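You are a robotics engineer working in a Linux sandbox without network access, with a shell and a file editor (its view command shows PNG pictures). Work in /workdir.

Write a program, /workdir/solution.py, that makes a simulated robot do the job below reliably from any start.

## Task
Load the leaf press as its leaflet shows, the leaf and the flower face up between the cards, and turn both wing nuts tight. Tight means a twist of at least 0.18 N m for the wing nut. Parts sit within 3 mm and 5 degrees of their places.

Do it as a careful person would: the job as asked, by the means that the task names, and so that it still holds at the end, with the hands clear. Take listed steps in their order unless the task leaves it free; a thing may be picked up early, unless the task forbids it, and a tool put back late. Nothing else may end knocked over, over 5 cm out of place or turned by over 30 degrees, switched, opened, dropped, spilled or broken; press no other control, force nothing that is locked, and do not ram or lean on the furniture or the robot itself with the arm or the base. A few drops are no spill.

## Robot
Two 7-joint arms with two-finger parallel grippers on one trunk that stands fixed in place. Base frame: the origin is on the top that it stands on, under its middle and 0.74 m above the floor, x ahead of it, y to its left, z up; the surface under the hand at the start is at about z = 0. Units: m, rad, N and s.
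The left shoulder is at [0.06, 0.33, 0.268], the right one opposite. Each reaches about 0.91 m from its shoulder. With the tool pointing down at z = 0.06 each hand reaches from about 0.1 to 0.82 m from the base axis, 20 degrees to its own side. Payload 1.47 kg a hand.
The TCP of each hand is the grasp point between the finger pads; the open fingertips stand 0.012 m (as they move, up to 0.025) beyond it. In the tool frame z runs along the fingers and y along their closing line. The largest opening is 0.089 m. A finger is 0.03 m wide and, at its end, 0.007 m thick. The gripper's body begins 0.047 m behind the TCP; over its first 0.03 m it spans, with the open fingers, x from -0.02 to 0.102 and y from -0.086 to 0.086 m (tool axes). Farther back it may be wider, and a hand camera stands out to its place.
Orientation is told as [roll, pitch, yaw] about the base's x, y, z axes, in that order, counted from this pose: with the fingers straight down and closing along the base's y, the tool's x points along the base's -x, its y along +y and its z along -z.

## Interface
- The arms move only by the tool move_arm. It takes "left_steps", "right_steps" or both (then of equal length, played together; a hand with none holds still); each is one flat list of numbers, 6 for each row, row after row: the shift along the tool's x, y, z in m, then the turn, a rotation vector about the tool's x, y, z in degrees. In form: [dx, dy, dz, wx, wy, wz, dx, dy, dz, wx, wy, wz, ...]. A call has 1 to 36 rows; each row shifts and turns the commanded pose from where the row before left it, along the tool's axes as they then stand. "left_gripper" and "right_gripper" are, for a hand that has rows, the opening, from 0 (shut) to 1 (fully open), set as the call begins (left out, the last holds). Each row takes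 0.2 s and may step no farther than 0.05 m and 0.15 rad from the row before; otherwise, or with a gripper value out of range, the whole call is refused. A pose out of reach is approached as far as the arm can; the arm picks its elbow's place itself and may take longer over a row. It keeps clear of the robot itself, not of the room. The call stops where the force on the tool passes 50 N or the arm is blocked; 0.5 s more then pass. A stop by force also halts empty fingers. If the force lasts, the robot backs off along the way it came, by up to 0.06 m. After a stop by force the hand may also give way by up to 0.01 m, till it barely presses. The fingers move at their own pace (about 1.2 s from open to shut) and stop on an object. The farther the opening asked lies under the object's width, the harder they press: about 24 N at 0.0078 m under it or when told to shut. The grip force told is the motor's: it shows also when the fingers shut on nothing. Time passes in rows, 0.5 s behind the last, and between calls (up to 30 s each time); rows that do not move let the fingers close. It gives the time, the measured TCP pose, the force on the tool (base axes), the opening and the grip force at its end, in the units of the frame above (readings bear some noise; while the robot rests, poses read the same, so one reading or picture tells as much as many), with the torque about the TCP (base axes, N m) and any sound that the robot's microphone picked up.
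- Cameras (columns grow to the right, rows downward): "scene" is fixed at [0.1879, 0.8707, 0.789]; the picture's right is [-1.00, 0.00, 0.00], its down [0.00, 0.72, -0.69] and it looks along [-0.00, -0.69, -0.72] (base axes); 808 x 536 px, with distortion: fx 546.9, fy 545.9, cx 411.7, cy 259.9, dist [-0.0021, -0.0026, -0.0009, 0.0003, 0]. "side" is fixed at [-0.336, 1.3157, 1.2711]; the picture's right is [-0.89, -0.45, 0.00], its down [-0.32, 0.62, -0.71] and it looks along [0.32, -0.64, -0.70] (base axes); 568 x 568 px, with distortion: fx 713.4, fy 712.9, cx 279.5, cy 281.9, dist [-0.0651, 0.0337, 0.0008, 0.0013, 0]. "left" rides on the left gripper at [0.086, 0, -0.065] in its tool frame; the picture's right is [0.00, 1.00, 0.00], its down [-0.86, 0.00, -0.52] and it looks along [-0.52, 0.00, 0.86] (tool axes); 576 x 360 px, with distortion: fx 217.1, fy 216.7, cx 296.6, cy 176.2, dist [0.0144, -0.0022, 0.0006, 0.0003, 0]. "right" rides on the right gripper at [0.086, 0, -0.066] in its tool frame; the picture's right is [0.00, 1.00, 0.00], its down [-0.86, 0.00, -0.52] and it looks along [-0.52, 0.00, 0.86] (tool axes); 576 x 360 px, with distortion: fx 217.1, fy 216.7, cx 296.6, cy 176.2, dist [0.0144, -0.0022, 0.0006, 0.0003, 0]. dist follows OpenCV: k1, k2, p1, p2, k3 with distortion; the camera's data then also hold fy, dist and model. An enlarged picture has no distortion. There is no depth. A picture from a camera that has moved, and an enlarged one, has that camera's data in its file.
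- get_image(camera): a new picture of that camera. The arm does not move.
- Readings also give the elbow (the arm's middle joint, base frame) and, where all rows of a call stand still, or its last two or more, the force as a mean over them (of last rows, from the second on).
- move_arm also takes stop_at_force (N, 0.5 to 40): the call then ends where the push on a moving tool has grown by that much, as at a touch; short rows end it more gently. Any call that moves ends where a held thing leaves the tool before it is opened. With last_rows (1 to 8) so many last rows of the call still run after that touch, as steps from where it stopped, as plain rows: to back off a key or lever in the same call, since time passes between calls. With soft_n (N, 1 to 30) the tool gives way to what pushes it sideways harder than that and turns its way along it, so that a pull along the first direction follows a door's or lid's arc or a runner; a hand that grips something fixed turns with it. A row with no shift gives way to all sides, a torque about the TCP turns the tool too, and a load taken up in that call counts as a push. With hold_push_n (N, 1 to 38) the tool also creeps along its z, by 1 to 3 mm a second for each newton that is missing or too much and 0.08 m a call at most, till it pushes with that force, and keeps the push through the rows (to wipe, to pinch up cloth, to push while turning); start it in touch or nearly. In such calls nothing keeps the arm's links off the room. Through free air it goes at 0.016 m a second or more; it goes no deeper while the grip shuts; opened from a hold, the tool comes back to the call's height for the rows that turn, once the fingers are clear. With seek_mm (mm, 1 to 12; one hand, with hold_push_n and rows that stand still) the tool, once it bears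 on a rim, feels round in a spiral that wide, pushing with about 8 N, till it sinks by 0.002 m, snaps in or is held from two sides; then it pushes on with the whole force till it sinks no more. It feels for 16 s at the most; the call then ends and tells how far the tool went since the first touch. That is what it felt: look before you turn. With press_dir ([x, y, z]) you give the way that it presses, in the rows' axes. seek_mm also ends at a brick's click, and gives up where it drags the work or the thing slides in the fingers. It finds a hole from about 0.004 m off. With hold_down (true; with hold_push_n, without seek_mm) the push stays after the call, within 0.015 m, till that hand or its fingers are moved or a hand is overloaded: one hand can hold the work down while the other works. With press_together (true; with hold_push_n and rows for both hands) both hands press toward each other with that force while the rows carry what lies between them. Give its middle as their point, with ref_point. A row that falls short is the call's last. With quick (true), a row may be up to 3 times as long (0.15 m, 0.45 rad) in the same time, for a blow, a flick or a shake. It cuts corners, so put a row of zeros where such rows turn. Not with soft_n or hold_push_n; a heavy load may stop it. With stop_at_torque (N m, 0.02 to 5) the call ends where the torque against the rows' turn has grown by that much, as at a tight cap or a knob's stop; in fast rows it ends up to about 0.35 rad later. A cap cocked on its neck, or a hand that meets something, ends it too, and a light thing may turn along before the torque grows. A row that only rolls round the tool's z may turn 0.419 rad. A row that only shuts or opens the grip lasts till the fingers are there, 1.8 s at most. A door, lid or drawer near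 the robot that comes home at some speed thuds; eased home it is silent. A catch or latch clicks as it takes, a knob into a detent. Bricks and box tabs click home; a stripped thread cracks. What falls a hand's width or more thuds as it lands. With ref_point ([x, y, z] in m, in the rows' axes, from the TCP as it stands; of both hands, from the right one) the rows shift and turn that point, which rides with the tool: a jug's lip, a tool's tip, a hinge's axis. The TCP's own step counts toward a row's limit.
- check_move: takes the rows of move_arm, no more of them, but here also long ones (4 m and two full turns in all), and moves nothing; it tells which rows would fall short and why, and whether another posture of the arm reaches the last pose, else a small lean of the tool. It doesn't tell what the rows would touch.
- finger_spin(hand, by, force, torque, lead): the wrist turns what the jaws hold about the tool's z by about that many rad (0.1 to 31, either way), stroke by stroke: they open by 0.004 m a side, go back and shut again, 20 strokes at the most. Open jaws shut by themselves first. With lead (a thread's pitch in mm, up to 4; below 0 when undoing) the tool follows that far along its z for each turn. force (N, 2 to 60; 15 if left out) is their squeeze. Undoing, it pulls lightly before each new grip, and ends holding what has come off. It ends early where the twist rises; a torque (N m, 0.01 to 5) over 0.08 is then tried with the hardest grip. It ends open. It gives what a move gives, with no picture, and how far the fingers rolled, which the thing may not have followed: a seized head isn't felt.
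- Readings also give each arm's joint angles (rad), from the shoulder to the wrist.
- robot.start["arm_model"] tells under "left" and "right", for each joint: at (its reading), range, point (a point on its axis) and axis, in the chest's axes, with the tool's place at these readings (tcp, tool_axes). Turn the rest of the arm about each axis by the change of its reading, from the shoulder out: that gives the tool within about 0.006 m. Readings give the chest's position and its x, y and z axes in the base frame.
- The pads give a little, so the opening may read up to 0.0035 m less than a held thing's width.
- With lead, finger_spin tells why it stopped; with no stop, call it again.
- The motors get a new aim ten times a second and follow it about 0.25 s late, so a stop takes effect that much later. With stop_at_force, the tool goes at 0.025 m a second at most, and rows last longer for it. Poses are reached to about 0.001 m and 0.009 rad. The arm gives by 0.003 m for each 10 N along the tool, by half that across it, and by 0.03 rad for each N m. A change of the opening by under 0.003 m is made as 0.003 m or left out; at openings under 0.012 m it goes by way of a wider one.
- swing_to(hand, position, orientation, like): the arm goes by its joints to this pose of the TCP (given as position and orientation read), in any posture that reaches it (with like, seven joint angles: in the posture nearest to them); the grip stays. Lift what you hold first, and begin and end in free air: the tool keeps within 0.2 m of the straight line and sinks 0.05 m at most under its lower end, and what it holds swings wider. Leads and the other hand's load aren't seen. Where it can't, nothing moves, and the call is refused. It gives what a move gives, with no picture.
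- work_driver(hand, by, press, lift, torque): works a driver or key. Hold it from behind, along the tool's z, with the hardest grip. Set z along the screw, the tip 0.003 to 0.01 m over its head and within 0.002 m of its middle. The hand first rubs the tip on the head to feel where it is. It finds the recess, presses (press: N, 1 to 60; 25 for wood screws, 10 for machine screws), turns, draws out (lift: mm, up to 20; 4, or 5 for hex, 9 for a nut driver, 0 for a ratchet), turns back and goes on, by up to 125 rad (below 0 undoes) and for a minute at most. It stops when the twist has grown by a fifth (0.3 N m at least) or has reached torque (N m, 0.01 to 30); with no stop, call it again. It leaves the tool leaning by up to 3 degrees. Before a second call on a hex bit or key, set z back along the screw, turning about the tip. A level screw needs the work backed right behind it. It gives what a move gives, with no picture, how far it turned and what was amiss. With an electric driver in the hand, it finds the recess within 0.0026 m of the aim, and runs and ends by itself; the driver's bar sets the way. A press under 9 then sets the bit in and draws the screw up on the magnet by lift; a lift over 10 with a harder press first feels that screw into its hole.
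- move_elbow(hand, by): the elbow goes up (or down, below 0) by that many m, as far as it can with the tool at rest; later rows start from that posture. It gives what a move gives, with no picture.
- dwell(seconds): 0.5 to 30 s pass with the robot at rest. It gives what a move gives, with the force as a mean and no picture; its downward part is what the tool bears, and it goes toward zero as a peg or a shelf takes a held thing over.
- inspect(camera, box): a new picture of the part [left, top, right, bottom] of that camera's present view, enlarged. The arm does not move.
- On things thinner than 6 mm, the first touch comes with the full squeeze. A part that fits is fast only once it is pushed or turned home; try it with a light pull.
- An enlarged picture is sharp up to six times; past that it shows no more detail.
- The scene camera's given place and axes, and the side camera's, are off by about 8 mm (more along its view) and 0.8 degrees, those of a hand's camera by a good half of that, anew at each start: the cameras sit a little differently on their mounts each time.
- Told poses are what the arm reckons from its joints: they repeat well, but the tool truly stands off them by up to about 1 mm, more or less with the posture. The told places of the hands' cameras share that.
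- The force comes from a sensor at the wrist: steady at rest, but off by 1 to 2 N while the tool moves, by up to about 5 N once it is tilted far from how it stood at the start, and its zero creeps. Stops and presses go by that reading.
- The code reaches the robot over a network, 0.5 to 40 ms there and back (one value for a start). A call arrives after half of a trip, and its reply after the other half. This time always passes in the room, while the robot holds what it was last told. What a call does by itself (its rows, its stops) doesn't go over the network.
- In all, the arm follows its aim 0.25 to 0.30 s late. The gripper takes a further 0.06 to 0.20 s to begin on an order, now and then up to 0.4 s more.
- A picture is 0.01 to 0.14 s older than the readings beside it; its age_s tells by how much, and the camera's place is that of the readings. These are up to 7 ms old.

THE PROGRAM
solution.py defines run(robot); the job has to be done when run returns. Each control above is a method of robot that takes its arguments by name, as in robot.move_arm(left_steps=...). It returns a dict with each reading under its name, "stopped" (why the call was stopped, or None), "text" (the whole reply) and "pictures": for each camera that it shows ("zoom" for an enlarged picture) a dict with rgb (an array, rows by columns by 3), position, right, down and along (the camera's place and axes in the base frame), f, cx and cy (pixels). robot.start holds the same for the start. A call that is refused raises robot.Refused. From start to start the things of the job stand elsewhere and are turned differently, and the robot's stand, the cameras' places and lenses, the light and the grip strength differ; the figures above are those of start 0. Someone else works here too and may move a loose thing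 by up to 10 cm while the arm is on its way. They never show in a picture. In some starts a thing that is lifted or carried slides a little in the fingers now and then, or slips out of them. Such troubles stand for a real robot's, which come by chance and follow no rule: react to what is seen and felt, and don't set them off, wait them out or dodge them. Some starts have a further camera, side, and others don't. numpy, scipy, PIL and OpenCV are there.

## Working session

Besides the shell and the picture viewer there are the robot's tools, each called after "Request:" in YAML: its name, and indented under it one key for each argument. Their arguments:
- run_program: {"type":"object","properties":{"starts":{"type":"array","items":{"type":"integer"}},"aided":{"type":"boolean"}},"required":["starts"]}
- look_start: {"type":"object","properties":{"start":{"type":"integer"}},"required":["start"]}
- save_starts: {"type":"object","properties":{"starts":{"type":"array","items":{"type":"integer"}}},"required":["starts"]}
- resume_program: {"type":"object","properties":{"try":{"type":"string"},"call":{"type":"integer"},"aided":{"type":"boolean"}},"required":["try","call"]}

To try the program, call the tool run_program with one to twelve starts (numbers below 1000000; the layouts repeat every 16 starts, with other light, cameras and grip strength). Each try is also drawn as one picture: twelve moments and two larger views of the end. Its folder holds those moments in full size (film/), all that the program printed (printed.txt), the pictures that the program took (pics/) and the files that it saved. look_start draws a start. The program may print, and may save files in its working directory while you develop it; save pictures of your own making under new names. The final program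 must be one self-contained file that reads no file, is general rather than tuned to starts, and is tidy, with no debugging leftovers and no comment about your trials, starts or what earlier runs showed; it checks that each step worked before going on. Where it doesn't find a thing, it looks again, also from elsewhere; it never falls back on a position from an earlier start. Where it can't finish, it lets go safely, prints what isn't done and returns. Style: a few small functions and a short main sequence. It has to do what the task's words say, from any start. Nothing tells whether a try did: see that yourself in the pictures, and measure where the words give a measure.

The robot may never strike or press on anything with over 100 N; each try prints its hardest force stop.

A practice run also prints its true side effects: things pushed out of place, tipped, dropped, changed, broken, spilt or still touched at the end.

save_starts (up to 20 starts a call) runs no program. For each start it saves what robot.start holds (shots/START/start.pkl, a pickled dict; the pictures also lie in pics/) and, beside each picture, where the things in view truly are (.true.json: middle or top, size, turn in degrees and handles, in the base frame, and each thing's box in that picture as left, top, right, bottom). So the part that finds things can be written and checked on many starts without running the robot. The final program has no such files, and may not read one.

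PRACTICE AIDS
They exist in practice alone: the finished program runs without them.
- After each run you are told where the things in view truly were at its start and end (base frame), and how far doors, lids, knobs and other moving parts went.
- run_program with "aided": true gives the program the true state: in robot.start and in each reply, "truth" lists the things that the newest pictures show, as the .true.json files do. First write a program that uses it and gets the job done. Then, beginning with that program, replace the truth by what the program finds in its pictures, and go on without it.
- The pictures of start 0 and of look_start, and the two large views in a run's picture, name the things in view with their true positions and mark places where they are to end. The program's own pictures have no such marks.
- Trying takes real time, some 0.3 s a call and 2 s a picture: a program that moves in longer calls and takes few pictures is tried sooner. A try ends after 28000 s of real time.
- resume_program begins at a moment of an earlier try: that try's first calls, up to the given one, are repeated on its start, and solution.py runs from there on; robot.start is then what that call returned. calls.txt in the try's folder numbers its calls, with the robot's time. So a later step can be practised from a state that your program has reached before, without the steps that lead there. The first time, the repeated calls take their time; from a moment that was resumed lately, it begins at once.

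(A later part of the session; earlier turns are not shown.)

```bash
    release(arm)


def slab_grasps(slab):
    """(cost, hand pose in the slab's frame) for ways to take a slab by its long edges; the plain ones come first."""
    _, width, thickness = SIZE[slab.kind]
    offsets = (0, 0.03, -0.03) + ((0.06, -0.06) if thickness > 0.01 else ())
    leans = (0, 0.26, -0.26) + ((0.52, -0.45) if thickness > 0.01 else ())
    for offset, lean, azimuth in product(offsets, leans, (0, PI)):
        depth = min(0.0068, slab.pose[2, 3] - 0.015 * abs(np.sin(lean)) - 0.0007)
        yield 0.15 * abs(offset) + 0.03 * abs(lean), hand(offset, 0, -depth, azimuth, lean) @ flat(0, 0, -fingertip(width))


def is_plain(grasp):
    return abs(grasp[0, 3]) < 1e-6 and abs(grasp[0, 2]) < 1e-6


def lookout(goal):
    """Where the hand stands to look at what it will take at the goal."""
    return goal @ flat(0, 0, -0.11)


def take_slab(bench, arm, slab, grasp):
    """Look at the slab from close by and take it."""
    for _ in range(3):
        arm.travel(lookout(slab.pose @ grasp))
        arm.grip(FULL_OPENING)
        before, slab.pose = slab.pose, fit_lying(arm.look(slab.pose[:3, 3], 0.095), slab)
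        if apart(before, slab.pose) < 0.008 and before[:3, 2] @ slab.pose[:3, 2] > 0.995:
            break
    goal = slab.pose @ grasp
    lowest = apply(goal, hand_points(SIZE[slab.kind][1]))[:, 2].min()
    goal = flat(0, 0, max(0.0005 - lowest, 0)) @ goal
    take(arm, goal, SIZE[slab.kind][1], 0.004)
    arm.rise(0.03)


def shift_slab(bench, slab, places):
    """Move a slab to the best of (cost, pose) that can be reached, taking it wherever the fingers find room."""
    opening = SIZE[slab.kind][1] + 0.012
    options = [(cost + place_cost + bench.crowding(slab.pose @ grasp, opening, slab)
                + bench.crowding(place @ grasp, opening, slab),
                [slab.pose @ grasp, lookout(slab.pose @ grasp), place @ grasp], (grasp, place))
               for cost, grasp in slab_grasps(slab) for place_cost, place in places]
    arm, (grasp, place) = bench.choose(options, f"shift the {slab.kind}")
    take_slab(bench, arm, slab, grasp)
    put_down(arm, place @ inv(slab.pose) @ arm.taken_from)
    slab.pose = place


# ---------------------------------------------------------------- the press

def cramped(bench, pose):
    """By how much a press at this pose stands too near to the arms' columns or the trunk for the hands to work."""
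    studs = apply(pose, [(STUD_X, 0, 0), (-STUD_X, 0, 0)])[:, :2]
    return max(0.16 - norm(studs, axis=1).min(),
               *[max(0.225 - arm.radius(pose), 0.2 - norm(studs - arm.foot, axis=1).min()) for arm in bench.arms], 0)


def make_room(bench):
    """Move the base a little if it stands where the hands cannot work on it."""
    if cramped(bench, bench.press.pose) < 0.02:
        return True
    outline = np.array(list(product(np.linspace(-0.105, 0.105, 15), (-0.036, 0, 0.036), (-0.015,))))
    places = []
    for dx, dy, turn in product(np.arange(-0.02, 0.11, 0.01), np.arange(-0.08, 0.09, 0.01), np.arange(-0.6, 0.7, 0.15)):
        pose = flat(dx, dy, 0) @ bench.press.pose @ flat(0, 0, 0, turn)
        if cramped(bench, pose) < 0.018:
            gaps = bench.gaps(apply(pose, outline), bench.press)
            if gaps.min() > 0.012:
                places.append((cramped(bench, pose) + np.maximum(0.035 - gaps, 0).sum()
                               + 0.2 * np.hypot(dx, dy) + 0.01 * abs(turn), pose))
    if not places:
        return True
    places = sorted(places, key=lambda item: item[0])[:3]
    log('room',[(c,p[:2,3],yaw_of(p)) for c,p in places])
    shift_slab(bench, bench.press, places + [(cost, pose) for cost, pose in places[:0]])
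    bench.press.pose = facing(bench.press.pose, (1, 0, 0))
    return True


def sight_press(bench, arm, azimuth):
    """Measure the press's pose by its free studs, with the hand over its middle. Gives the view of the whole."""
    press = bench.press
    for _ in range(2):
        arm.travel(hand(*press.pose[:2, 3], LOOK_HEIGHT, azimuth))
        arm.grip(FULL_OPENING)
        view = arm.look(press.pose[:3, 3], 0.11)
        found = outlines(view, SIZE["base"], press.pose[:3, 3], 0.03, 0.55)
        if not found:
            raise Mishap("the press is not where it was")
        before, press.pose = press.pose, facing(found[0][1], press.pose[:3, 0])
        azimuth += wrap(yaw_of(press.pose) - yaw_of(before))
        if abs(apply(inv(before), press.pose[:3, 3])[1]) < 0.006:
            break
    arm.go(hand(*arm.aim[:2, 3], CARRY_HEIGHT + 0.01, azimuth))
    near = 1 if arm.aim[:3, 0] @ press.pose[:3, 0] > 0 else -1
    tips = {}
    for end, reach in ((near, 0.018), (-near, 0.008)):
        tips[end] = find_stud(arm.look(bench.stud(end), reach + 0.004), bench.stud(end), reach)
        if tips[end] is None:
            raise Mishap("a stud was not seen")
        if end == near:
            press.pose = rigid(tips[end] - bench.stud(end)) @ press.pose
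    along = tips[1] - tips[-1]
    log('press',tips[near],norm(along),np.degrees(np.arctan2(along[1],along[0])))
    if abs(norm(along) - 2 * STUD_X) > 0.005:
        raise Mishap("the studs are not as far apart as they should be")
    press.pose = flat(*tips[near][:2], SIZE["base"][2], np.arctan2(along[1], along[0])) @ flat(-near * STUD_X, 0, 0)
    return view


def seat_of(bench, kind):
    """The pose of the next layer once it lies in the press."""
    return flat(0, 0, bench.stack_top + SIZE[kind][2] - SIZE["base"][2]) @ bench.press.pose


def layer_is_in(bench, kind):
    """Whether the layer lies on top of the stack with both studs through it."""
    over = [(0, [bench.press.pose @ hand(0, 0, LOOK_HEIGHT - SIZE["base"][2], turn)], turn) for turn in (0, PI)]
    arm, turn = bench.choose(over, f"check layer {len(bench.stack) + 1}")
    view = sight_press(bench, arm, yaw_of(bench.press.pose) + turn)
    seat = seat_of(bench, kind)
    match, pose = fit_slab(view, seat, SIZE[kind], (1, 1, 0, 0, 0, 1), (0.0025, 0.002), bright=False)
    log('check',classify(view,seat).kind,match,(inv(seat)@pose)[:2,3]*1e3)
    return classify(view, seat).kind == kind and match > 0.5 and apart(pose, seat) < 0.0025


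def pose_in_hand(arm, kind, guess):
    """The pose of the held layer in the tool frame."""
    view = arm.look(apply(arm.pose() @ guess, (0, 0, 0)) + 0.07 * arm.pose()[:3, 0], 0.035)
    match, pose = fit_slab(view, view.tool @ guess, SIZE[kind], (1, 1, 1, 0, 1, 1), (0.008, 0.004, 0.002), bright=False)
    log('in hand',match,(inv(guess)@inv(view.tool)@pose)[:3,3]*1e3,Rotation.from_matrix((inv(guess)@inv(view.tool)@pose)[:3,:3]).as_rotvec()*1e3, (inv(view.tool)@pose)[:3,3]*1e3)
    if match < 0.6:
        raise Mishap(f"the {kind} does not sit right in the fingers")
    return inv(view.tool) @ pose


def thread_layer(bench, arm, kind, seat, held):
    """Lower the held layer over the studs and let it go just above the stack."""
    hover = flat(0, 0, STUD_TOP + 0.008 - bench.stack_top) @ seat
    carry(arm, flat(0, 0, 0.01) @ hover @ inv(held))
    for _ in range(3):
        held = pose_in_hand(arm, kind, held)
        arm.settle(hover @ inv(held))
        near = 1 if arm.aim[:3, 0] @ bench.press.pose[:3, 0] > 0 else -1
        v=arm.look(bench.stud(near),0.006); find_stud(v,bench.stud(near),0.002); hole=apply(arm.pose()@held,[(STUD_X,0,0),(-STUD_X,0,0)]); log('holes',[(min((h-bench.stud(e) for e in (1,-1)),key=norm)*1e3) for h in hole])
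        overhang = max(fingertip(SIZE[kind][1]) - held[2, 3] - SIZE[kind][2], 0)
        left = arm.feel((0, 0, bench.stack_top + overhang + 0.001 - STUD_TOP - 0.008))
        log('lowered',left,arm.read('contact_force'),arm.read('moment'))
        if left < 0.005:
            v=arm.look(bench.stud(near),0.006); find_stud(v,bench.stud(near),0.002)
            release(arm)
            return
        arm.go(flat(0, 0, 0.01) @ hover @ inv(held))
    raise Mishap(f"the {kind} does not go over the studs")


def add_layer(bench, kind):
    """Put the next layer into the press. A layer that cannot be taken by its middle is first laid on a free slot."""
    if bench.tried[kind, len(bench.stack)] and layer_is_in(bench, kind):
        bench.stack.append(kind)
        return True
    options, seat = [], seat_of(bench, kind)
    for slab in bench.loose(kind):
        for cost, grasp in slab_grasps(slab):
            cost += bench.crowding(slab.pose @ grasp, SIZE[kind][1] + 0.012, slab)
            poses = [slab.pose @ grasp, lookout(slab.pose @ grasp)]
            if is_plain(grasp):
                for turn, extra in ((0, 0), (PI, 0.05 * (kind in ("leaf", "flower")))):
                    goal = seat @ flat(0, 0, 0, turn) @ grasp
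                    options.append((cost + extra, poses + [goal, lookout(goal)], (slab, grasp, turn)))
            elif bench.stack:
                options.append((cost + 0.003, poses, (slab, grasp, None)))
    if not options:
        raise Mishap(f"no {kind} was seen")
    arm, (slab, grasp, turn) = bench.choose(options, f"take layer {len(bench.stack) + 1}")
    if turn is None:
        free = [flat(0, 0, SIZE[kind][2]) @ slot for slot in bench.slots
                if all(apart(slot, thing.pose) > 0.05 for thing in bench.things)]
        shift_slab(bench, slab, [(max(0.26 - min(other.radius(slot) for other in bench.arms), 0) / 5, slot @ flat(0, 0, 0, turn))
                                 for slot in free for turn in (0, PI)])
        return False
    sight_press(bench, arm, split(seat @ flat(0, 0, 0, turn) @ grasp)[3])
    take_slab(bench, arm, slab, grasp)
    bench.things.remove(slab)
    bench.tried[kind, len(bench.stack)] += 1
    thread_layer(bench, arm, kind, seat_of(bench, kind) @ flat(0, 0, 0, turn), inv(arm.taken_from) @ slab.pose)
    if not layer_is_in(bench, kind):
        raise Mishap(f"the {kind} does not lie in the press")
    bench.stack.append(kind)
    return True


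def nut_middle(pose):
    return apply(pose, (0, 0, 0.008))


E
cat > f_main.py <<'E'
def first_look(bench):
    survey(bench)
    return True


def run(robot):
    bench = Bench(robot)
    try:
        for arm in bench.arms:
            arm.park()
        persist(bench, "finding the parts", first_look)
        persist(bench, "making room", make_room)
        for number, kind in enumerate(ORDER, 1):
            persist(bench, f"layer {number} ({kind})", add_layer, kind)
    except Unfinished as step:
        print(f"Not done: {step} and all after it.")
    let_go(bench)
    for arm in bench.arms:
        arm.park()
E
cat > z_debug.py <<'E'


import pickle, os
np.set_printoptions(precision=4,suppress=True,linewidth=200)
VIEWS=[]
def fmt(a):
    if isinstance(a,(float,np.floating)): return '%.4g'%a
    if isinstance(a,(list,tuple)): return '['+' '.join(fmt(x) for x in a)+']'
    return str(a)
def log(*a):
    with open('log.txt','a') as f: f.write(' '.join(fmt(x) for x in a)+'\n')
def note(arm,options):
    r=arm.state; ex=[l[:200] for l in r['text'].split('\n') if not l.startswith(('t:','left_','right_','chest','stopped')) and 'joints allow' not in l]
    if r['stopped'] or ex or arm.read('elbow')[2]<0.33: log(' *',r['t'],arm.side,split(arm.pose()),arm.read('contact_force'),'elb',arm.read('elbow')[2],(r['stopped'] or '')[:130],ex)
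def keep(v):
    VIEWS.append(dict(rgb=v.rgb.astype(np.uint8),f=v.focal,c=v.centre,tool=v.tool,mount=v.arm.mount,side=v.arm.side,t=v.arm.state['t'])); log('pic',len(VIEWS)-1); pickle.dump(VIEWS[-1],open('v%03d.pkl'%(len(VIEWS)-1),'wb')); return v
def checkpoint(bench):
    t=max(a.state['t'] for a in bench.arms)
    d={k:v for k,v in bench.__dict__.items() if k not in('arms','things','press')}; d['things']=[(t_.kind,t_.pose) for t_ in bench.things]; d['press']=bench.press.pose
    d['arms']=[{k:v for k,v in a.__dict__.items() if k not in('robot','state')} for a in bench.arms]
    pickle.dump(d,open('cp_%d_%d.pkl'%(len(bench.stack),len(bench.tight)),'wb'))
def restore(robot,path):
    d=pickle.load(open(path,'rb')); b=Bench.__new__(Bench); b.__dict__.update(d); b.things=[Thing(*t) for t in d['things']]; b.press=Thing('base',d['press']); b.arms=[]
    for s in d['arms']:
        a=Arm.__new__(Arm); a.__dict__.update(s); a.robot=robot; a.state=robot.dwell(seconds=0.5); a.resync(); b.arms.append(a)
    return b
E
cat > ../mk.sh <<'E'
#!/bin/bash
cd /workdir/dev/src; cat a_base.py b_vision.py c_arm.py d_job.py $(ls e_nuts.py 2>/dev/null) ${1:-f_main.py} z_debug.py > /workdir/solution.py; python -m pyflakes /workdir/solution.py 2>/dev/null; python -c "import ast;ast.parse(open('/workdir/solution.py').read())"
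E
cat > ../lg.sh <<'E'
#!/bin/bash
d=$(ls -d /workdir/runs/*_start$1 | tail -1); grep -v '^pic' $d/log.txt | cut -c1-${C:-210}
E
chmod +x ../mk.sh ../lg.sh; ../mk.sh; wc /workdir/solution.py
```

```text
 1018  5702 47858 /workdir/solution.py
```

Request:
run_program:
  starts: [0]
  aided: true

```text
start 0: the program ran to its end; ended at 575 s after 315 calls; force stops 0; side effects: none; picture: runs/016_start0/film.png
truly, at the start (base frame, m): press base middle [0.216, 0.057, 0.027], turned 2.0 degrees; corrugated card middle [0.33, 0.353, 0.016], turned 20.0 degrees; leaf blotter middle [0.254, -0.208, 0.016], turned -21.0 degrees; corrugated card middle [0.3, 0.433, 0.016], turned 20.0 degrees; flower blotter middle [0.359, 0.272, 0.016], turned 20.0 degrees; corrugated card middle [0.285, -0.127, 0.016], turned -21.0 degrees; top board middle [0.176, 0.526, 0.018], turned 174.0 degrees; wing nut middle [0.423, 0.137, 0.007], turned -157.0 degrees; wing nut middle [0.378, 0.027, 0.007], turned -50.0 degrees; leaf press leaflet middle [0.608, 0.136, 0.133], turned -94.0 degrees; long slatted rest middle [0.315, 0.393, 0.007], turned -70.0 degrees; short slatted rest middle [0.269, -0.167, 0.007], turned -111.0 degrees; mesh screen middle [0.357, 0.761, 0.06], turned 0.0 degrees; mesh screen middle [0.357, 0.797, 0.06], turned 0.0 degrees
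truly, at the end (base frame, m): press base middle [0.216, 0.057, 0.027], turned 2.0 degrees; corrugated card middle [0.33, 0.353, 0.016], turned 20.0 degrees; leaf blotter middle [0.254, -0.208, 0.016], turned -21.0 degrees; corrugated card middle [0.3, 0.433, 0.016], turned 20.0 degrees; flower blotter middle [0.359, 0.272, 0.016], turned 20.0 degrees; corrugated card middle [0.285, -0.127, 0.016], turned -21.0 degrees; top board middle [0.176, 0.526, 0.018], turned 174.0 degrees; wing nut middle [0.423, 0.137, 0.007], turned -157.0 degrees; wing nut middle [0.378, 0.027, 0.007], turned -50.0 degrees; mesh screen middle [0.357, 0.761, 0.06], turned 0.0 degrees; mesh screen middle [0.357, 0.797, 0.06], turned 0.0 degrees; mesh screen middle [0.357, 0.833, 0.06], turned 0.0 degrees; flower brew flagon middle [0.377, -0.805, 0.068], turned -90.0 degrees; mesh screen middle [0.357, 0.869, 0.06], turned 0.0 degrees; screen stand middle [0.357, 0.815, 0.018], turned -90.0 degrees; red airlock middle [0.417, -0.552, 0.051], turned -90.0 degrees
finding the parts: the views of the card do not agree
finding the parts: the views of the card do not agree
finding the parts: the views of the card do not agree
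finding the parts: the views of the card do not agree
finding the parts: the views of the card do not agree
finding the parts: the views of the card do not agree
finding the parts: the views of the card do not agree
finding the parts: the left arm stopped short: out of reach
Not done: finding the parts and all after it.
```

```bash
cd /workdir; dev/lg.sh 0 | head -70
```

```text
mount [  1.1322   0.6875 -12.2902   0.359   -0.4582   0.9181   1.8079   3.6822  -0.2449] [0.0613 0.1219] 3
elbow [0.0199 0.3678 0.5608] [0.042 -0.269 -0.763 2.056 -0.047 1.115 -0.703] 8, -0.094, -0.199, 1.794, -0.017, 1.442, -0.038]
right_elbow: [0.068, -0.3549, 0.5651]
chest position: [-0.0002, -0.0001, 0.2681]
chest axes: [[1.0, -0.0001, 0.0], [0.0001, 1.0, 0.0], [0.0, 0.0, 1.0]]
mount [ -2.3474   0.9215 -12.5493   0.5321   1.4132  -1.0406   5.4737   2.0759   2.442 ] [0.0643 0.1418] 3
elbow [-0.087 0.249 0.5139] [-0.524 -0.775 -0.061 2.484 0.049 1.293 -0.579] .792, -0.096, -0.237, 1.794, -0.024, 1.44, -0.03]
right_elbow: [0.0671, -0.355, 0.565]
chest position: [-0.0002, -0.0001, 0.2681]
chest axes: [[1.0, -0.0001, 0.0], [0.0001, 1.0, 0.0], [0.0, 0.0, 1.0]]
mount [  1.1249   0.5929 -12.2312   0.3998  -0.2089  -0.1828   4.1817  -1.2391   0.8017] [0.0545 0.1215] 2
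elbow [0.0669 0.159 0.5119] [1.691 0.456 -0.56 1.751 0.279 1.018 2.227] s: [-0.609, -0.103, -0.412, 1.796, -0.038, 1.44, -0.012]
right_elbow: [0.0621, -0.357, 0.564]
chest position: [-0.0002, -0.0001, 0.2681]
chest axes: [[1.0, 0.0, 0.0], [0.0, 1.0, 0.0], [0.0, 0.0, 1.0]]
mount [  0.1797   0.6874 -12.8124   0.3739   0.1893   0.0626   2.1523   3.0359   0.8236] [0.065  0.1403] 3
elbow [-0.077 0.3689 0.5291] [0.171 -0.668 -0.283 2.426 -0.169 1.148 -0.024] 609, -0.103, -0.412, 1.796, -0.038, 1.44, -0.012]
right_elbow: [0.062, -0.357, 0.5641]
chest position: [-0.0002, -0.0001, 0.2681]
chest axes: [[1.0, -0.0001, 0.0], [0.0001, 1.0, 0.0], [0.0, 0.0, 1.0]]
mount [ -1.3697  -0.0296 -12.6861   0.1902   0.9043  -0.5942   2.702    1.8529   1.7798] [0.0691 0.1384] 3
 * 383.3 left [ 0.3111  0.4799  0.3106 -0.0034  0.0014 -0.168 ] [-0.3 -0.2 -0.1] elb 0.3241  []
elbow [-0.114 0.299 0.5079] [-0.25 -0.806 -0.25 2.482 -0.115 1.299 -0.421] 86, -0.101, -0.429, 1.794, -0.044, 1.438, -0.01]
right_elbow: [0.0631, -0.3578, 0.564]
chest position: [-0.0002, -0.0001, 0.2681]
chest axes: [[1.0, -0.0001, 0.0], [0.0001, 1.0, 0.0], [0.0, 0.0, 1.0]]
mount [ -4.507    0.913  -12.3836   0.4582   2.6017  -2.7174   4.2924  -1.247    4.5652] [0.0732 0.1738] 3
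elbow [-0.0191 0.29 0.5519] [-0.541 -0.476 -0.122 2.292 0.049 1.189 -0.668] 83, -0.11, -0.527, 1.798, -0.056, 1.438, -0.003]
right_elbow: [0.0588, -0.359, 0.5638]
chest position: [-0.0002, -0.0001, 0.2681]
chest axes: [[1.0, -0.0001, 0.0], [0.0001, 1.0, 0.0], [0.0, 0.0, 1.0]]
mount [ -3.0487   0.6904 -12.3846   0.3814   1.929   -2.3821   1.5173   3.6239   3.8394] [0.0705 0.1542] 3
 * 563 left [ 0.2906 -0.1273  0.1487  2.7806 -0.004   0.0036] [-0.1 -0.1 0.2] elb 0.4329  [left hand out of reach, approached as far as the arm can: row 5 (row 5: joint 1 at its end (1 is at the shoulder); shor
```

```bash
cd /workdir; ls; ls dev dev/src; wc -l dev/src/*; cat dev/mk.sh; cat dev/src/a_base.py
```

```text
dev
pics
runs
shots
solution.py
start0
dev:
a.png
b.png
dat.py
lay.py
lg.sh
lib0.py
lib1.py
m0.png
m1.png
m2.png
m3.png
mk.sh
mont.py
mounts.pkl
pr.sh
rows.pkl
src
t1.py
t2.py
t3.py
t4.py
t5.py
t6.py
t7.py
t8.py
vis.py

dev/src:
a_base.py
b_vision.py
c_arm.py
d_job.py
f_main.py
z_debug.py
  121 dev/src/a_base.py
  297 dev/src/b_vision.py
  145 dev/src/c_arm.py
  410 dev/src/d_job.py
   19 dev/src/f_main.py
   26 dev/src/z_debug.py
 1018 total
#!/bin/bash
cd /workdir/dev/src; cat a_base.py b_vision.py c_arm.py d_job.py $(ls e_nuts.py 2>/dev/null) ${1:-f_main.py} z_debug.py > /workdir/solution.py; python -m pyflakes /workdir/solution.py 2>/dev/null; python -c "import ast;ast.parse(open('/workdir/solution.py').read())"
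"""Load the leaf press (card, leaf, card, flower, card, top board) and turn both wing nuts tight.

Everything is found with the hand cameras. Poses are 4 x 4 matrices in the base frame. A slab's frame lies
in the middle of its top face with x along it; a nut's lies in its bottom face with x along its wings.
"""
from collections import Counter
from dataclasses import dataclass
from itertools import product

import cv2
import numpy as np
from numpy.linalg import inv, norm
from scipy.optimize import least_squares, minimize
from scipy.spatial.transform import Rotation

PI = np.pi
ORDER = ("card", "leaf", "card", "flower", "card", "board")
SIZE = {"base": (0.21, 0.072, 0.015), "board": (0.2, 0.056, 0.012), "card": (0.2, 0.056, 0.004),
        "leaf": (0.2, 0.056, 0.003), "flower": (0.2, 0.056, 0.003)}
REST_TOP = 0.014
STUD_X, STUD_TOP, STUD_TIP_RADIUS = 0.086, 0.054, 0.002
HUB_RADIUS, HUB_HEIGHT, NUT_HEIGHT, NUT_SPAN, WING_THICKNESS = 0.007, 0.009, 0.018, 0.033, 0.003
WING_OUTLINE = np.array([(6.5, 2.8), (13, 5), (16.5, 11.3), (16, 15.8), (12.7, 17.8), (9.5, 16.2), (5.8, 9.3)]) / 1000
FULL_OPENING = 0.089
LANE_X = 0.29  # between the arms' columns and the leaflet a hand can turn with its load
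CARRY_HEIGHT, LOOK_HEIGHT, SURVEY_HEIGHT = 0.1, 0.15, 0.33
TRIES = 8


class Mishap(Exception):
    """A step did not go as expected; look again and retry."""


class Unfinished(Exception):
    """The job cannot be finished."""


@dataclass(eq=False)
class Thing:
    kind: str
    pose: np.ndarray


# ---------------------------------------------------------------- geometry

def wrap(angle):
    return (angle + PI) % (2 * PI) - PI


def rigid(shift=(0, 0, 0), turn=(0, 0, 0)):
    pose = np.eye(4)
    pose[:3, :3], pose[:3, 3] = Rotation.from_rotvec(turn).as_matrix(), shift
    return pose


def flat(x, y, z, yaw=0.0):
    return rigid((x, y, z), (0, 0, yaw))


def yaw_of(pose):
    return np.arctan2(pose[1, 0], pose[0, 0])


def apply(pose, points):
    return np.asarray(points) @ pose[:3, :3].T + pose[:3, 3]


def apart(a, b):
    """Distance between two poses, seen from above."""
    return norm(a[:2, 3] - b[:2, 3])


def facing(pose, direction):
    """The pose, turned end for end if need be so that its x points rather along the direction."""
    return pose if pose[:3, 0] @ direction >= 0 else pose @ flat(0, 0, 0, PI)


def hand(x, y, z, azimuth=0.0, lean=0.0):
    """A hand pointing down with its camera toward the azimuth; leaning raises the camera."""
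    return flat(x, y, z, azimuth) @ rigid(turn=(PI, 0, 0)) @ rigid(turn=(0, lean, 0))


def split(pose):
    """A hand's pose as x, y, z, azimuth and tilt about the base's x and y."""
    axis = np.cross((0, 0, -1), pose[:3, 2])
    tilt = axis * np.arctan2(norm(axis), -pose[2, 2]) / max(norm(axis), 1e-12)
    return np.r_[pose[:3, 3], yaw_of(rigid(turn=-tilt) @ pose), tilt[:2]]


def join(q):
    return rigid(q[:3], (q[4], q[5], 0)) @ hand(0, 0, 0, q[3])


def between(waypoints, step, turn):
    """Poses along the waypoints (as from split), at most a step and a turn apart."""
    poses = []
    for a, b in zip(waypoints, waypoints[1:]):
        count = int(np.ceil(max(norm((b - a)[:3]) / step, norm((b - a)[3:]) / turn)))
        poses += [join(a + (b - a) * (i + 1) / count) for i in range(count)]
    return poses


def fingertip(opening):
    """How far the fingertips stand beyond the TCP."""
    return np.interp(opening, (0, 0.014, 0.033, 0.056, 0.07, 0.089), (0.0244, 0.0253, 0.0245, 0.0218, 0.0187, 0.012))


def hand_points(opening):
    """Points that fill the fingers, knuckles, body, camera and wrist, in the tool frame."""
    gap, tip, knuckle = opening / 2, fingertip(opening), 0.055 + 0.35 * opening
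    boxes = [((-0.015, 0.015), (gap, gap + 0.007), (tip - 0.007, tip)),
             ((-0.015, 0.015), (gap, gap + 0.015), (-0.02, tip - 0.007)),
             ((-0.015, 0.015), (0, knuckle), (-0.08, -0.04)),
             ((-0.037, 0.037), (0, 0.052), (-0.185, -0.047)),
             ((0.03, 0.108), (0, 0.022), (-0.1, -0.06)),
             ((-0.057, -0.035), (0, 0.025), (-0.12, -0.082)),
             ((-0.05, 0.05), (0, 0.05), (-0.3, -0.185))]
    half = np.vstack([list(product(*[np.linspace(*span, 3) for span in box])) for box in boxes])
    return np.vstack([half, half * (1, -1, 1)])
```

```bash
cd /workdir; cat dev/src/b_vision.py
```

```text
# ---------------------------------------------------------------- vision

def camera_pose(picture):
    pose = np.eye(4)
    pose[:3] = np.column_stack([picture[key] for key in ("right", "down", "along", "position")])
    return pose


class View:
    """An undistorted picture from a hand camera, with the hand's pose."""

    def __init__(self, picture, arm):
        self.rgb = picture["rgb"].astype(np.float32)
        self.focal, self.centre = picture["f"], np.array([picture["cx"], picture["cy"]])
        self.arm, self.tool = arm, arm.pose()

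    @property
    def camera(self):
        return self.tool @ self.arm.mount

    def colours(self, points):
        """The colours at a grid of points, NaN outside the picture."""
        seen = apply(inv(self.camera), points)
        pixels = self.focal * seen[..., :2] / np.maximum(seen[..., 2:], 1e-3) + self.centre
        return cv2.remap(self.rgb, pixels.astype(np.float32), None, cv2.INTER_LINEAR, borderValue=(np.nan,) * 3)

    def patch(self, pose, xs, ys):
        """The pose's x-y plane as seen from straight above."""
        x, y = np.meshgrid(xs, ys, indexing="ij")
        return self.colours(apply(pose, np.dstack([x, y, 0 * x])))

    def onto(self, points, height):
        """Where the lines of sight through the points meet a level."""
        eye = self.camera[:3, 3]
        rays = np.asarray(points) - eye
        return eye + rays * (height - eye[2]) / rays[..., 2:]


def inflow(patch, soft):
    """Summed over a shape, this tells along how much of its outline it is brighter than its surroundings."""
    gx, gy = np.gradient(cv2.GaussianBlur(np.log(patch.sum(-1) + 30), None, 1.4))
    size = np.sqrt(gx * gx + gy * gy + soft * soft)
    return -np.gradient(np.nan_to_num(gx / size), axis=0) - np.gradient(np.nan_to_num(gy / size), axis=1)


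def summed(flow, inside):
    """The flow summed over a shape at every place; inside is the depth within the shape in pixels."""
    return cv2.filter2D(flow, -1, np.clip(inside + 0.5, 0, 1).astype(np.float32), borderType=cv2.BORDER_CONSTANT)


def outlines(view, size, around, reach, least):
    """(score, pose) of the bright rectangles of this size near a place, best first."""
    cell = 0.0025
    axis = np.arange(-reach - 0.12, reach + 0.12, cell)
    flow = inflow(view.patch(flat(*around), axis, axis), 0.025)
    x, y = np.mgrid[-46:47, -46:47]
    yaws = np.arange(0, PI, PI / 60)
    scores = np.array([summed(flow, np.minimum(size[0] / 2 / cell - abs(x * np.cos(a) + y * np.sin(a)),
                                               size[1] / 2 / cell - abs(y * np.cos(a) - x * np.sin(a))))
                       for a in yaws]) * cell / (2 * size[0] + 2 * size[1])
    best = scores.max(0)
    peaks = np.argwhere((best > least) & (best == cv2.dilate(best, np.ones((17, 17)))))
    found = [(best[i, j], flat(*around) @ flat(axis[i], axis[j], 0, yaws[scores[:, i, j].argmax()]))
             for i, j in peaks if max(abs(axis[i]), abs(axis[j])) <= reach]
    return sorted(found, key=lambda item: -item[0])


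def classify(view, pose):
    """A layer's kind by its face, and its pose with x toward the leaf's tip or the flower's head."""
    xs = np.linspace(-0.07, 0.07, 57)
    face = view.patch(pose, xs, np.linspace(-0.022, 0.022, 23))
    if np.isnan(face).mean() > 0.4:
        return Thing("unknown", pose)
    rim, middle = np.nanmedian(face[:, [0, 1, -2, -1]], (0, 1)), np.nanmedian(face[:, 9:14], (0, 1))
    ink = (norm(face - rim, axis=2) > 0.25 * rim.mean()).mean(1)
    if rim[2] > rim[0]:
        kind = "flower"
    elif middle[1] > middle[0]:
        kind = "leaf"
    elif rim[2] > 0.8 * rim[0]:
        kind = "unknown"
    else:
        kind = "board" if middle.sum() < 0.86 * rim.sum() else "card"
    return Thing(kind, pose if ink @ xs >= 0 else pose @ flat(0, 0, 0, PI))


def covers(thing, pose, margin):
    """Whether the pose's middle lies over the slab."""
    return bool(np.all(abs(apply(inv(thing.pose), pose[:3, 3])[:2]) < np.array(SIZE[thing.kind][:2]) / 2 + margin))


def find_slabs(views):
    """The base and the layers in pictures taken from high up."""
    found = []
    for view, (kind, height) in product(views, (("base", 0.015), ("card", 0.017), ("card", 0.045))):
        for score, pose in outlines(view, SIZE[kind], (0.3, view.tool[1, 3], height), 0.3, 0.7):
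            thing = classify(view, pose)
            if kind == "base":
                thing.kind = "base" if thing.kind == "card" else "unknown"
            if thing.kind != "unknown":
                found.append((score - 0.05 * abs(pose[1, 3] - view.tool[1, 3]) - 2 * height, thing))
    slabs = []
    for _, thing in sorted(found, key=lambda item: -item[0]):
        if not any(covers(other, thing.pose, 0.005) and abs(other.pose[:3, 0] @ thing.pose[:3, 0]) > 0.97
                   for other in slabs):
            slabs.append(thing)
    return slabs


def edge_rays(view, pose, size, reach, bright):
    """Lines of sight (camera frame) to the edges near a slab's outline, each with the side (nx, ny, distance)
    that it belongs to, and the number of places searched. Sides whose flank faces the camera are left out."""
    eye = apply(inv(pose), view.camera[:3, 3])
    offsets = np.arange(-reach, reach + 1e-6, 0.0002)
    rays, sides, searched = [np.zeros((0, 3))], [], 0
    for axis, sign in product((0, 1), (1, -1)):
        half = size[axis] / 2
        if sign * eye[axis] > half + 0.1 * eye[2]:
            continue
        points = np.zeros((40 if axis else 16, len(offsets), 3))
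        points[..., axis] = sign * (half + offsets)
        points[..., 1 - axis] = np.linspace(-1, 1, len(points))[:, None] * (size[1 - axis] / 2 - 0.004)
        slope = np.gradient(cv2.GaussianBlur(view.colours(apply(pose, points)), (9, 1), 1.5), axis=1)
        slope = -slope.sum(2) if bright else abs(slope).sum(2)
        seen = ~np.isnan(slope).any(1)
        slope, points = slope[seen], points[seen]
        peak, top = slope.argmax(1), slope.max(1)
        weight = np.maximum(slope - top[:, None] / 2, 0) * (abs(np.arange(len(offsets)) - peak[:, None]) < 8)
        good = (top > 1.5) & (peak > 1) & (peak < len(offsets) - 2)
        hits = (points * weight[..., None]).sum(1)[good] / weight.sum(1)[good, None]
        rays.append(apply(inv(view.camera) @ pose, hits))
        sides += [(sign * (axis == 0), sign * (axis == 1), half)] * len(hits)
        searched += seen.sum()
    return np.vstack(rays), np.array(sides).reshape(-1, 3), searched


def misfit(camera, pose, rays, sides):
    """How far, in mm, each line of sight passes from its side of the slab."""
    camera = inv(pose) @ camera
    rays = rays @ camera[:3, :3].T
    hits = camera[:2, 3] - rays[:, :2] * camera[2, 3] / rays[:, 2:]
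    return ((hits * sides[:, :2]).sum(1) - sides[:, 2]) * 1000


def nudged(pose, change):
    """The pose shifted by three numbers in mm and turned by three in hundredths of a radian."""
    return pose @ rigid(change[:3] / 1000, change[3:] / 100)


def fit_slab(view, pose, size, free, reaches, bright=True):
    """Fit a slab's outline to the picture's edges. Gives the share of the outline that matches, and the pose."""
    free = np.array(free)
    for reach in reaches:
        rays, sides, searched = edge_rays(view, pose, size, reach, bright)
        result = least_squares(lambda x: np.r_[misfit(view.camera, nudged(pose, x * free), rays, sides), x / 30],
                               np.zeros(6), loss="cauchy", f_scale=reach * 150, max_nfev=30)
        pose = nudged(pose, result.x * free)
    return (abs(result.fun[:-6]) < 0.6).sum() / max(searched, 40), pose


def fit_lying(view, thing):
    """The exact pose of a slab that lies, perhaps aslant, about where it is thought to."""
    size = SIZE[thing.kind]
    for _, rough in outlines(view, size, thing.pose[:3, 3], 0.035, 0.5)[:1]:
        rough, fits = facing(rough, thing.pose[:3, 0]), []
        for roll, pitch in ((0, 0), (0, 0.12), (0, -0.12), (0.2, 0), (-0.2, 0), (0, 0.25), (0, -0.25)):
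            fits.append(fit_slab(view, rough @ rigid(turn=(roll, pitch, 0)), size, [1] * 6, (0.012, 0.006, 0.003, 0.002)))
            if fits[-1][0] > 0.92:
                break
        match, pose = max(fits, key=lambda item: item[0])
        if pose[2, 2] > np.cos(0.04):
            match, pose = fit_slab(view, flat(*pose[:3, 3], yaw_of(pose)), size, (1, 1, 1, 0, 1, 1), (0.003, 0.002))
        log('lying',thing.kind,match,pose[:3,3],np.degrees(yaw_of(pose)),np.degrees(pose[2,:2]))
        if match > 0.7 and classify(view, pose).kind == thing.kind.replace("base", "card"):
            return pose
    raise Mishap(f"the {thing.kind} is not where it was")


def find_stud(view, point, reach):
    """The middle of a stud's bright flat tip near a point, or None."""
    cell = 0.0001
    axis = np.arange(-reach - 0.003, reach + 0.003, cell)
    flow = inflow(view.patch(flat(point[0], point[1], STUD_TOP), axis, axis), 0.015)
    x, y = np.mgrid[-22:23, -22:23]
    score = summed(flow, STUD_TIP_RADIUS / cell - np.hypot(x, y)) * cell / (2 * PI * STUD_TIP_RADIUS)
    i, j = np.unravel_index(score.argmax(), score.shape)
    log('stud',score[i,j],axis[i]*1e3,axis[j]*1e3)
    return np.array([point[0] + axis[i], point[1] + axis[j], STUD_TOP]) if score[i, j] > 0.6 else None


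def solve_mount(views, slab):
    """The camera's true place on its hand, from several views of a slab that lies flat at a known height."""
    seen = []
    for view in views:
        for _, rough in outlines(view, SIZE[slab.kind], slab.pose[:3, 3], 0.035, 0.6)[:1]:
            _, pose = fit_slab(view, facing(rough, slab.pose[:3, 0]), SIZE[slab.kind], [1] * 6, (0.008, 0.004, 0.002))
            seen.append((view.camera, *edge_rays(view, pose, SIZE[slab.kind], 0.002, True)[:2]))

    def errors(x):
        pose = slab.pose @ flat(x[6] / 1000, x[7] / 1000, 0, x[8] / 100)
        return np.concatenate([misfit(nudged(camera, x[:6]), pose, *edges) for camera, *edges in seen] + [x / 20])

    result = least_squares(errors, np.zeros(9), loss="cauchy", f_scale=0.5)
    log('mount',result.x,np.percentile(abs(result.fun),[50,85]),len(seen))
    if len(seen) < len(views) or np.percentile(abs(result.fun), 85) > 0.7:
        raise Mishap("the views of the card do not agree")
    return nudged(views[0].arm.mount, result.x[:6])


def find_leaflets(views):
    """Points along the front foot of the white leaflets that stand at the back of the table."""
    xs, ys, points = np.arange(0.3, 0.56, 0.004), np.arange(-0.14, 0.141, 0.004), []
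    for view in views:
        patch = view.patch(flat(0, view.tool[1, 3], 0), xs, ys).min(2)
        table = np.nanmedian(view.rgb.min(2))
        white = cv2.morphologyEx((patch > 2.2 * table).astype(np.uint8), cv2.MORPH_OPEN, np.ones((2, 9)))
        _, labels = cv2.connectedComponents(white | np.isnan(patch) | (xs[:, None] > 0.55))
        standing = (labels == labels[-1, 0]) & (white > 0)
        points += [(xs[column.argmax()], view.tool[1, 3] + y) for column, y in zip(standing.T, ys) if column.any()]
    return np.array(points + [(0.53, y) for y in np.arange(-0.4, 0.41, 0.02)])


def brassiness(patch):
    """From 0 to 1, how surely each place is brass rather than wood."""
    warmth = (patch[..., 0] - patch[..., 2]) / (patch[..., 0] + patch[..., 2] + 20)
    return np.nan_to_num(np.clip((warmth - np.nanmedian(warmth) - 0.09) / 0.1, 0, 1))


def find_nuts(views, press, press_top):
    """Small brass things in pictures taken from high up, on the table or on the press."""
    axis, found = np.arange(-0.3, 0.3, 0.0015), []
    for view in views:
        middle = flat(0.3, view.tool[1, 3], HUB_RADIUS)
        patch = view.patch(middle, axis, axis)
        brass = (brassiness(patch) > 0.8) & (patch[..., 0] > 1.2 * np.nanmedian(patch[..., 0]))
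        blobs = cv2.morphologyEx(brass.astype(np.uint8), cv2.MORPH_CLOSE, np.ones((3, 3)))
        _, _, stats, centres = cv2.connectedComponentsWithStats(blobs)
        for (*_, wide, high, area), (j, i) in zip(stats[1:], centres[1:]):
            if 25 < area < 230 and 10 < max(wide, high) < 32:
                point = apply(middle, (axis[int(i)], axis[int(j)], 0))
                raised = flat(*view.onto(point, press_top + HUB_RADIUS))
                found.append((abs(axis[int(j)]), raised if covers(press, raised, 0) else flat(*point)))
    nuts = []
    for _, pose in sorted(found, key=lambda item: item[0]):
        if all(apart(pose, nut.pose) > 0.022 for nut in nuts):
            nuts.append(Thing("nut", pose))
    return nuts


def nut_pieces():
    """The nut as three convex sets of points: the hub and the two wings."""
    turns = np.linspace(0, 2 * PI, 20, endpoint=False)
    hub = [(HUB_RADIUS * np.cos(a), HUB_RADIUS * np.sin(a), z) for a in turns for z in (0, HUB_HEIGHT)]
    wing = np.array([(r, y * WING_THICKNESS / 2, z) for r, z in WING_OUTLINE for y in (-1, 1)])
    return np.array(hub), wing, wing * (-1, 1, 1)


def fit_nut(view, nut):
    """The exact pose of a nut, upright or on its side, from its outline seen from above."""
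    cell, place = 0.0003, nut.pose[:3, 3]
    axis = np.arange(-0.042, 0.042, cell)
    brass = brassiness(view.patch(flat(*place), axis, axis))
    shapes, _ = cv2.findContours(cv2.morphologyEx((brass > 0.5).astype(np.uint8), cv2.MORPH_CLOSE, np.ones((5, 5))),
                                 cv2.RETR_EXTERNAL, cv2.CHAIN_APPROX_NONE)
    shapes = [shape for shape in shapes if cv2.contourArea(shape) * cell ** 2 > 90e-6]
    if not shapes:
        raise Mishap("the nut is not where it was")
    shape = min(shapes, key=lambda shape: norm(shape.mean((0, 1)) - len(axis) / 2))
    mask = cv2.drawContours(np.zeros_like(brass), [shape], 0, 1, cv2.FILLED)
    mask, spots, pieces = cv2.GaussianBlur(mask, None, 1.5), axis[np.argwhere(mask)], nut_pieces()
    span = np.linalg.eigh(np.cov(spots.T))[1][:, 1]

    def mismatch(pose):
        drawn = np.zeros_like(mask)
        for piece in pieces:
            pixels = (view.onto(apply(pose, piece), place[2])[:, 1::-1] - place[1::-1] - axis[0]) / cell
            cv2.fillConvexPoly(drawn, cv2.convexHull(np.round(pixels * 16).astype(np.int32)), 1, shift=4)
        return ((cv2.GaussianBlur(drawn, None, 1.5) - mask) ** 2).sum() / mask.sum()

    fits = []
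    for tip, rise in ((0, 0.006), (PI / 2, 0.008), (-PI / 2, 0.008)):
        middle = flat(*(place + (*spots.mean(0), 0)), np.arctan2(span[1], span[0]))
        body = rigid(turn=(tip, 0, 0)) @ flat(0, 0, -rise)

        def placed(x):
            return middle @ flat(x[0] / 1000, x[1] / 1000, x[2] / 300, x[3] / 20) @ body

        result = minimize(lambda x: mismatch(placed(x)), np.zeros(4), method="Nelder-Mead",
                          options={"initial_simplex": np.vstack([np.zeros(4), np.eye(4)]), "xatol": 0.05, "fatol": 1e-3})
        fits.append((result.fun, placed(result.x)))
    error, pose = min(fits, key=lambda item: item[0])
    log('nut',[f[0] for f in fits],pose[:3,3],np.degrees(yaw_of(pose)),pose[:3,2])
    if error > 0.3:
        raise Mishap("that is no wing nut")
    return pose
```

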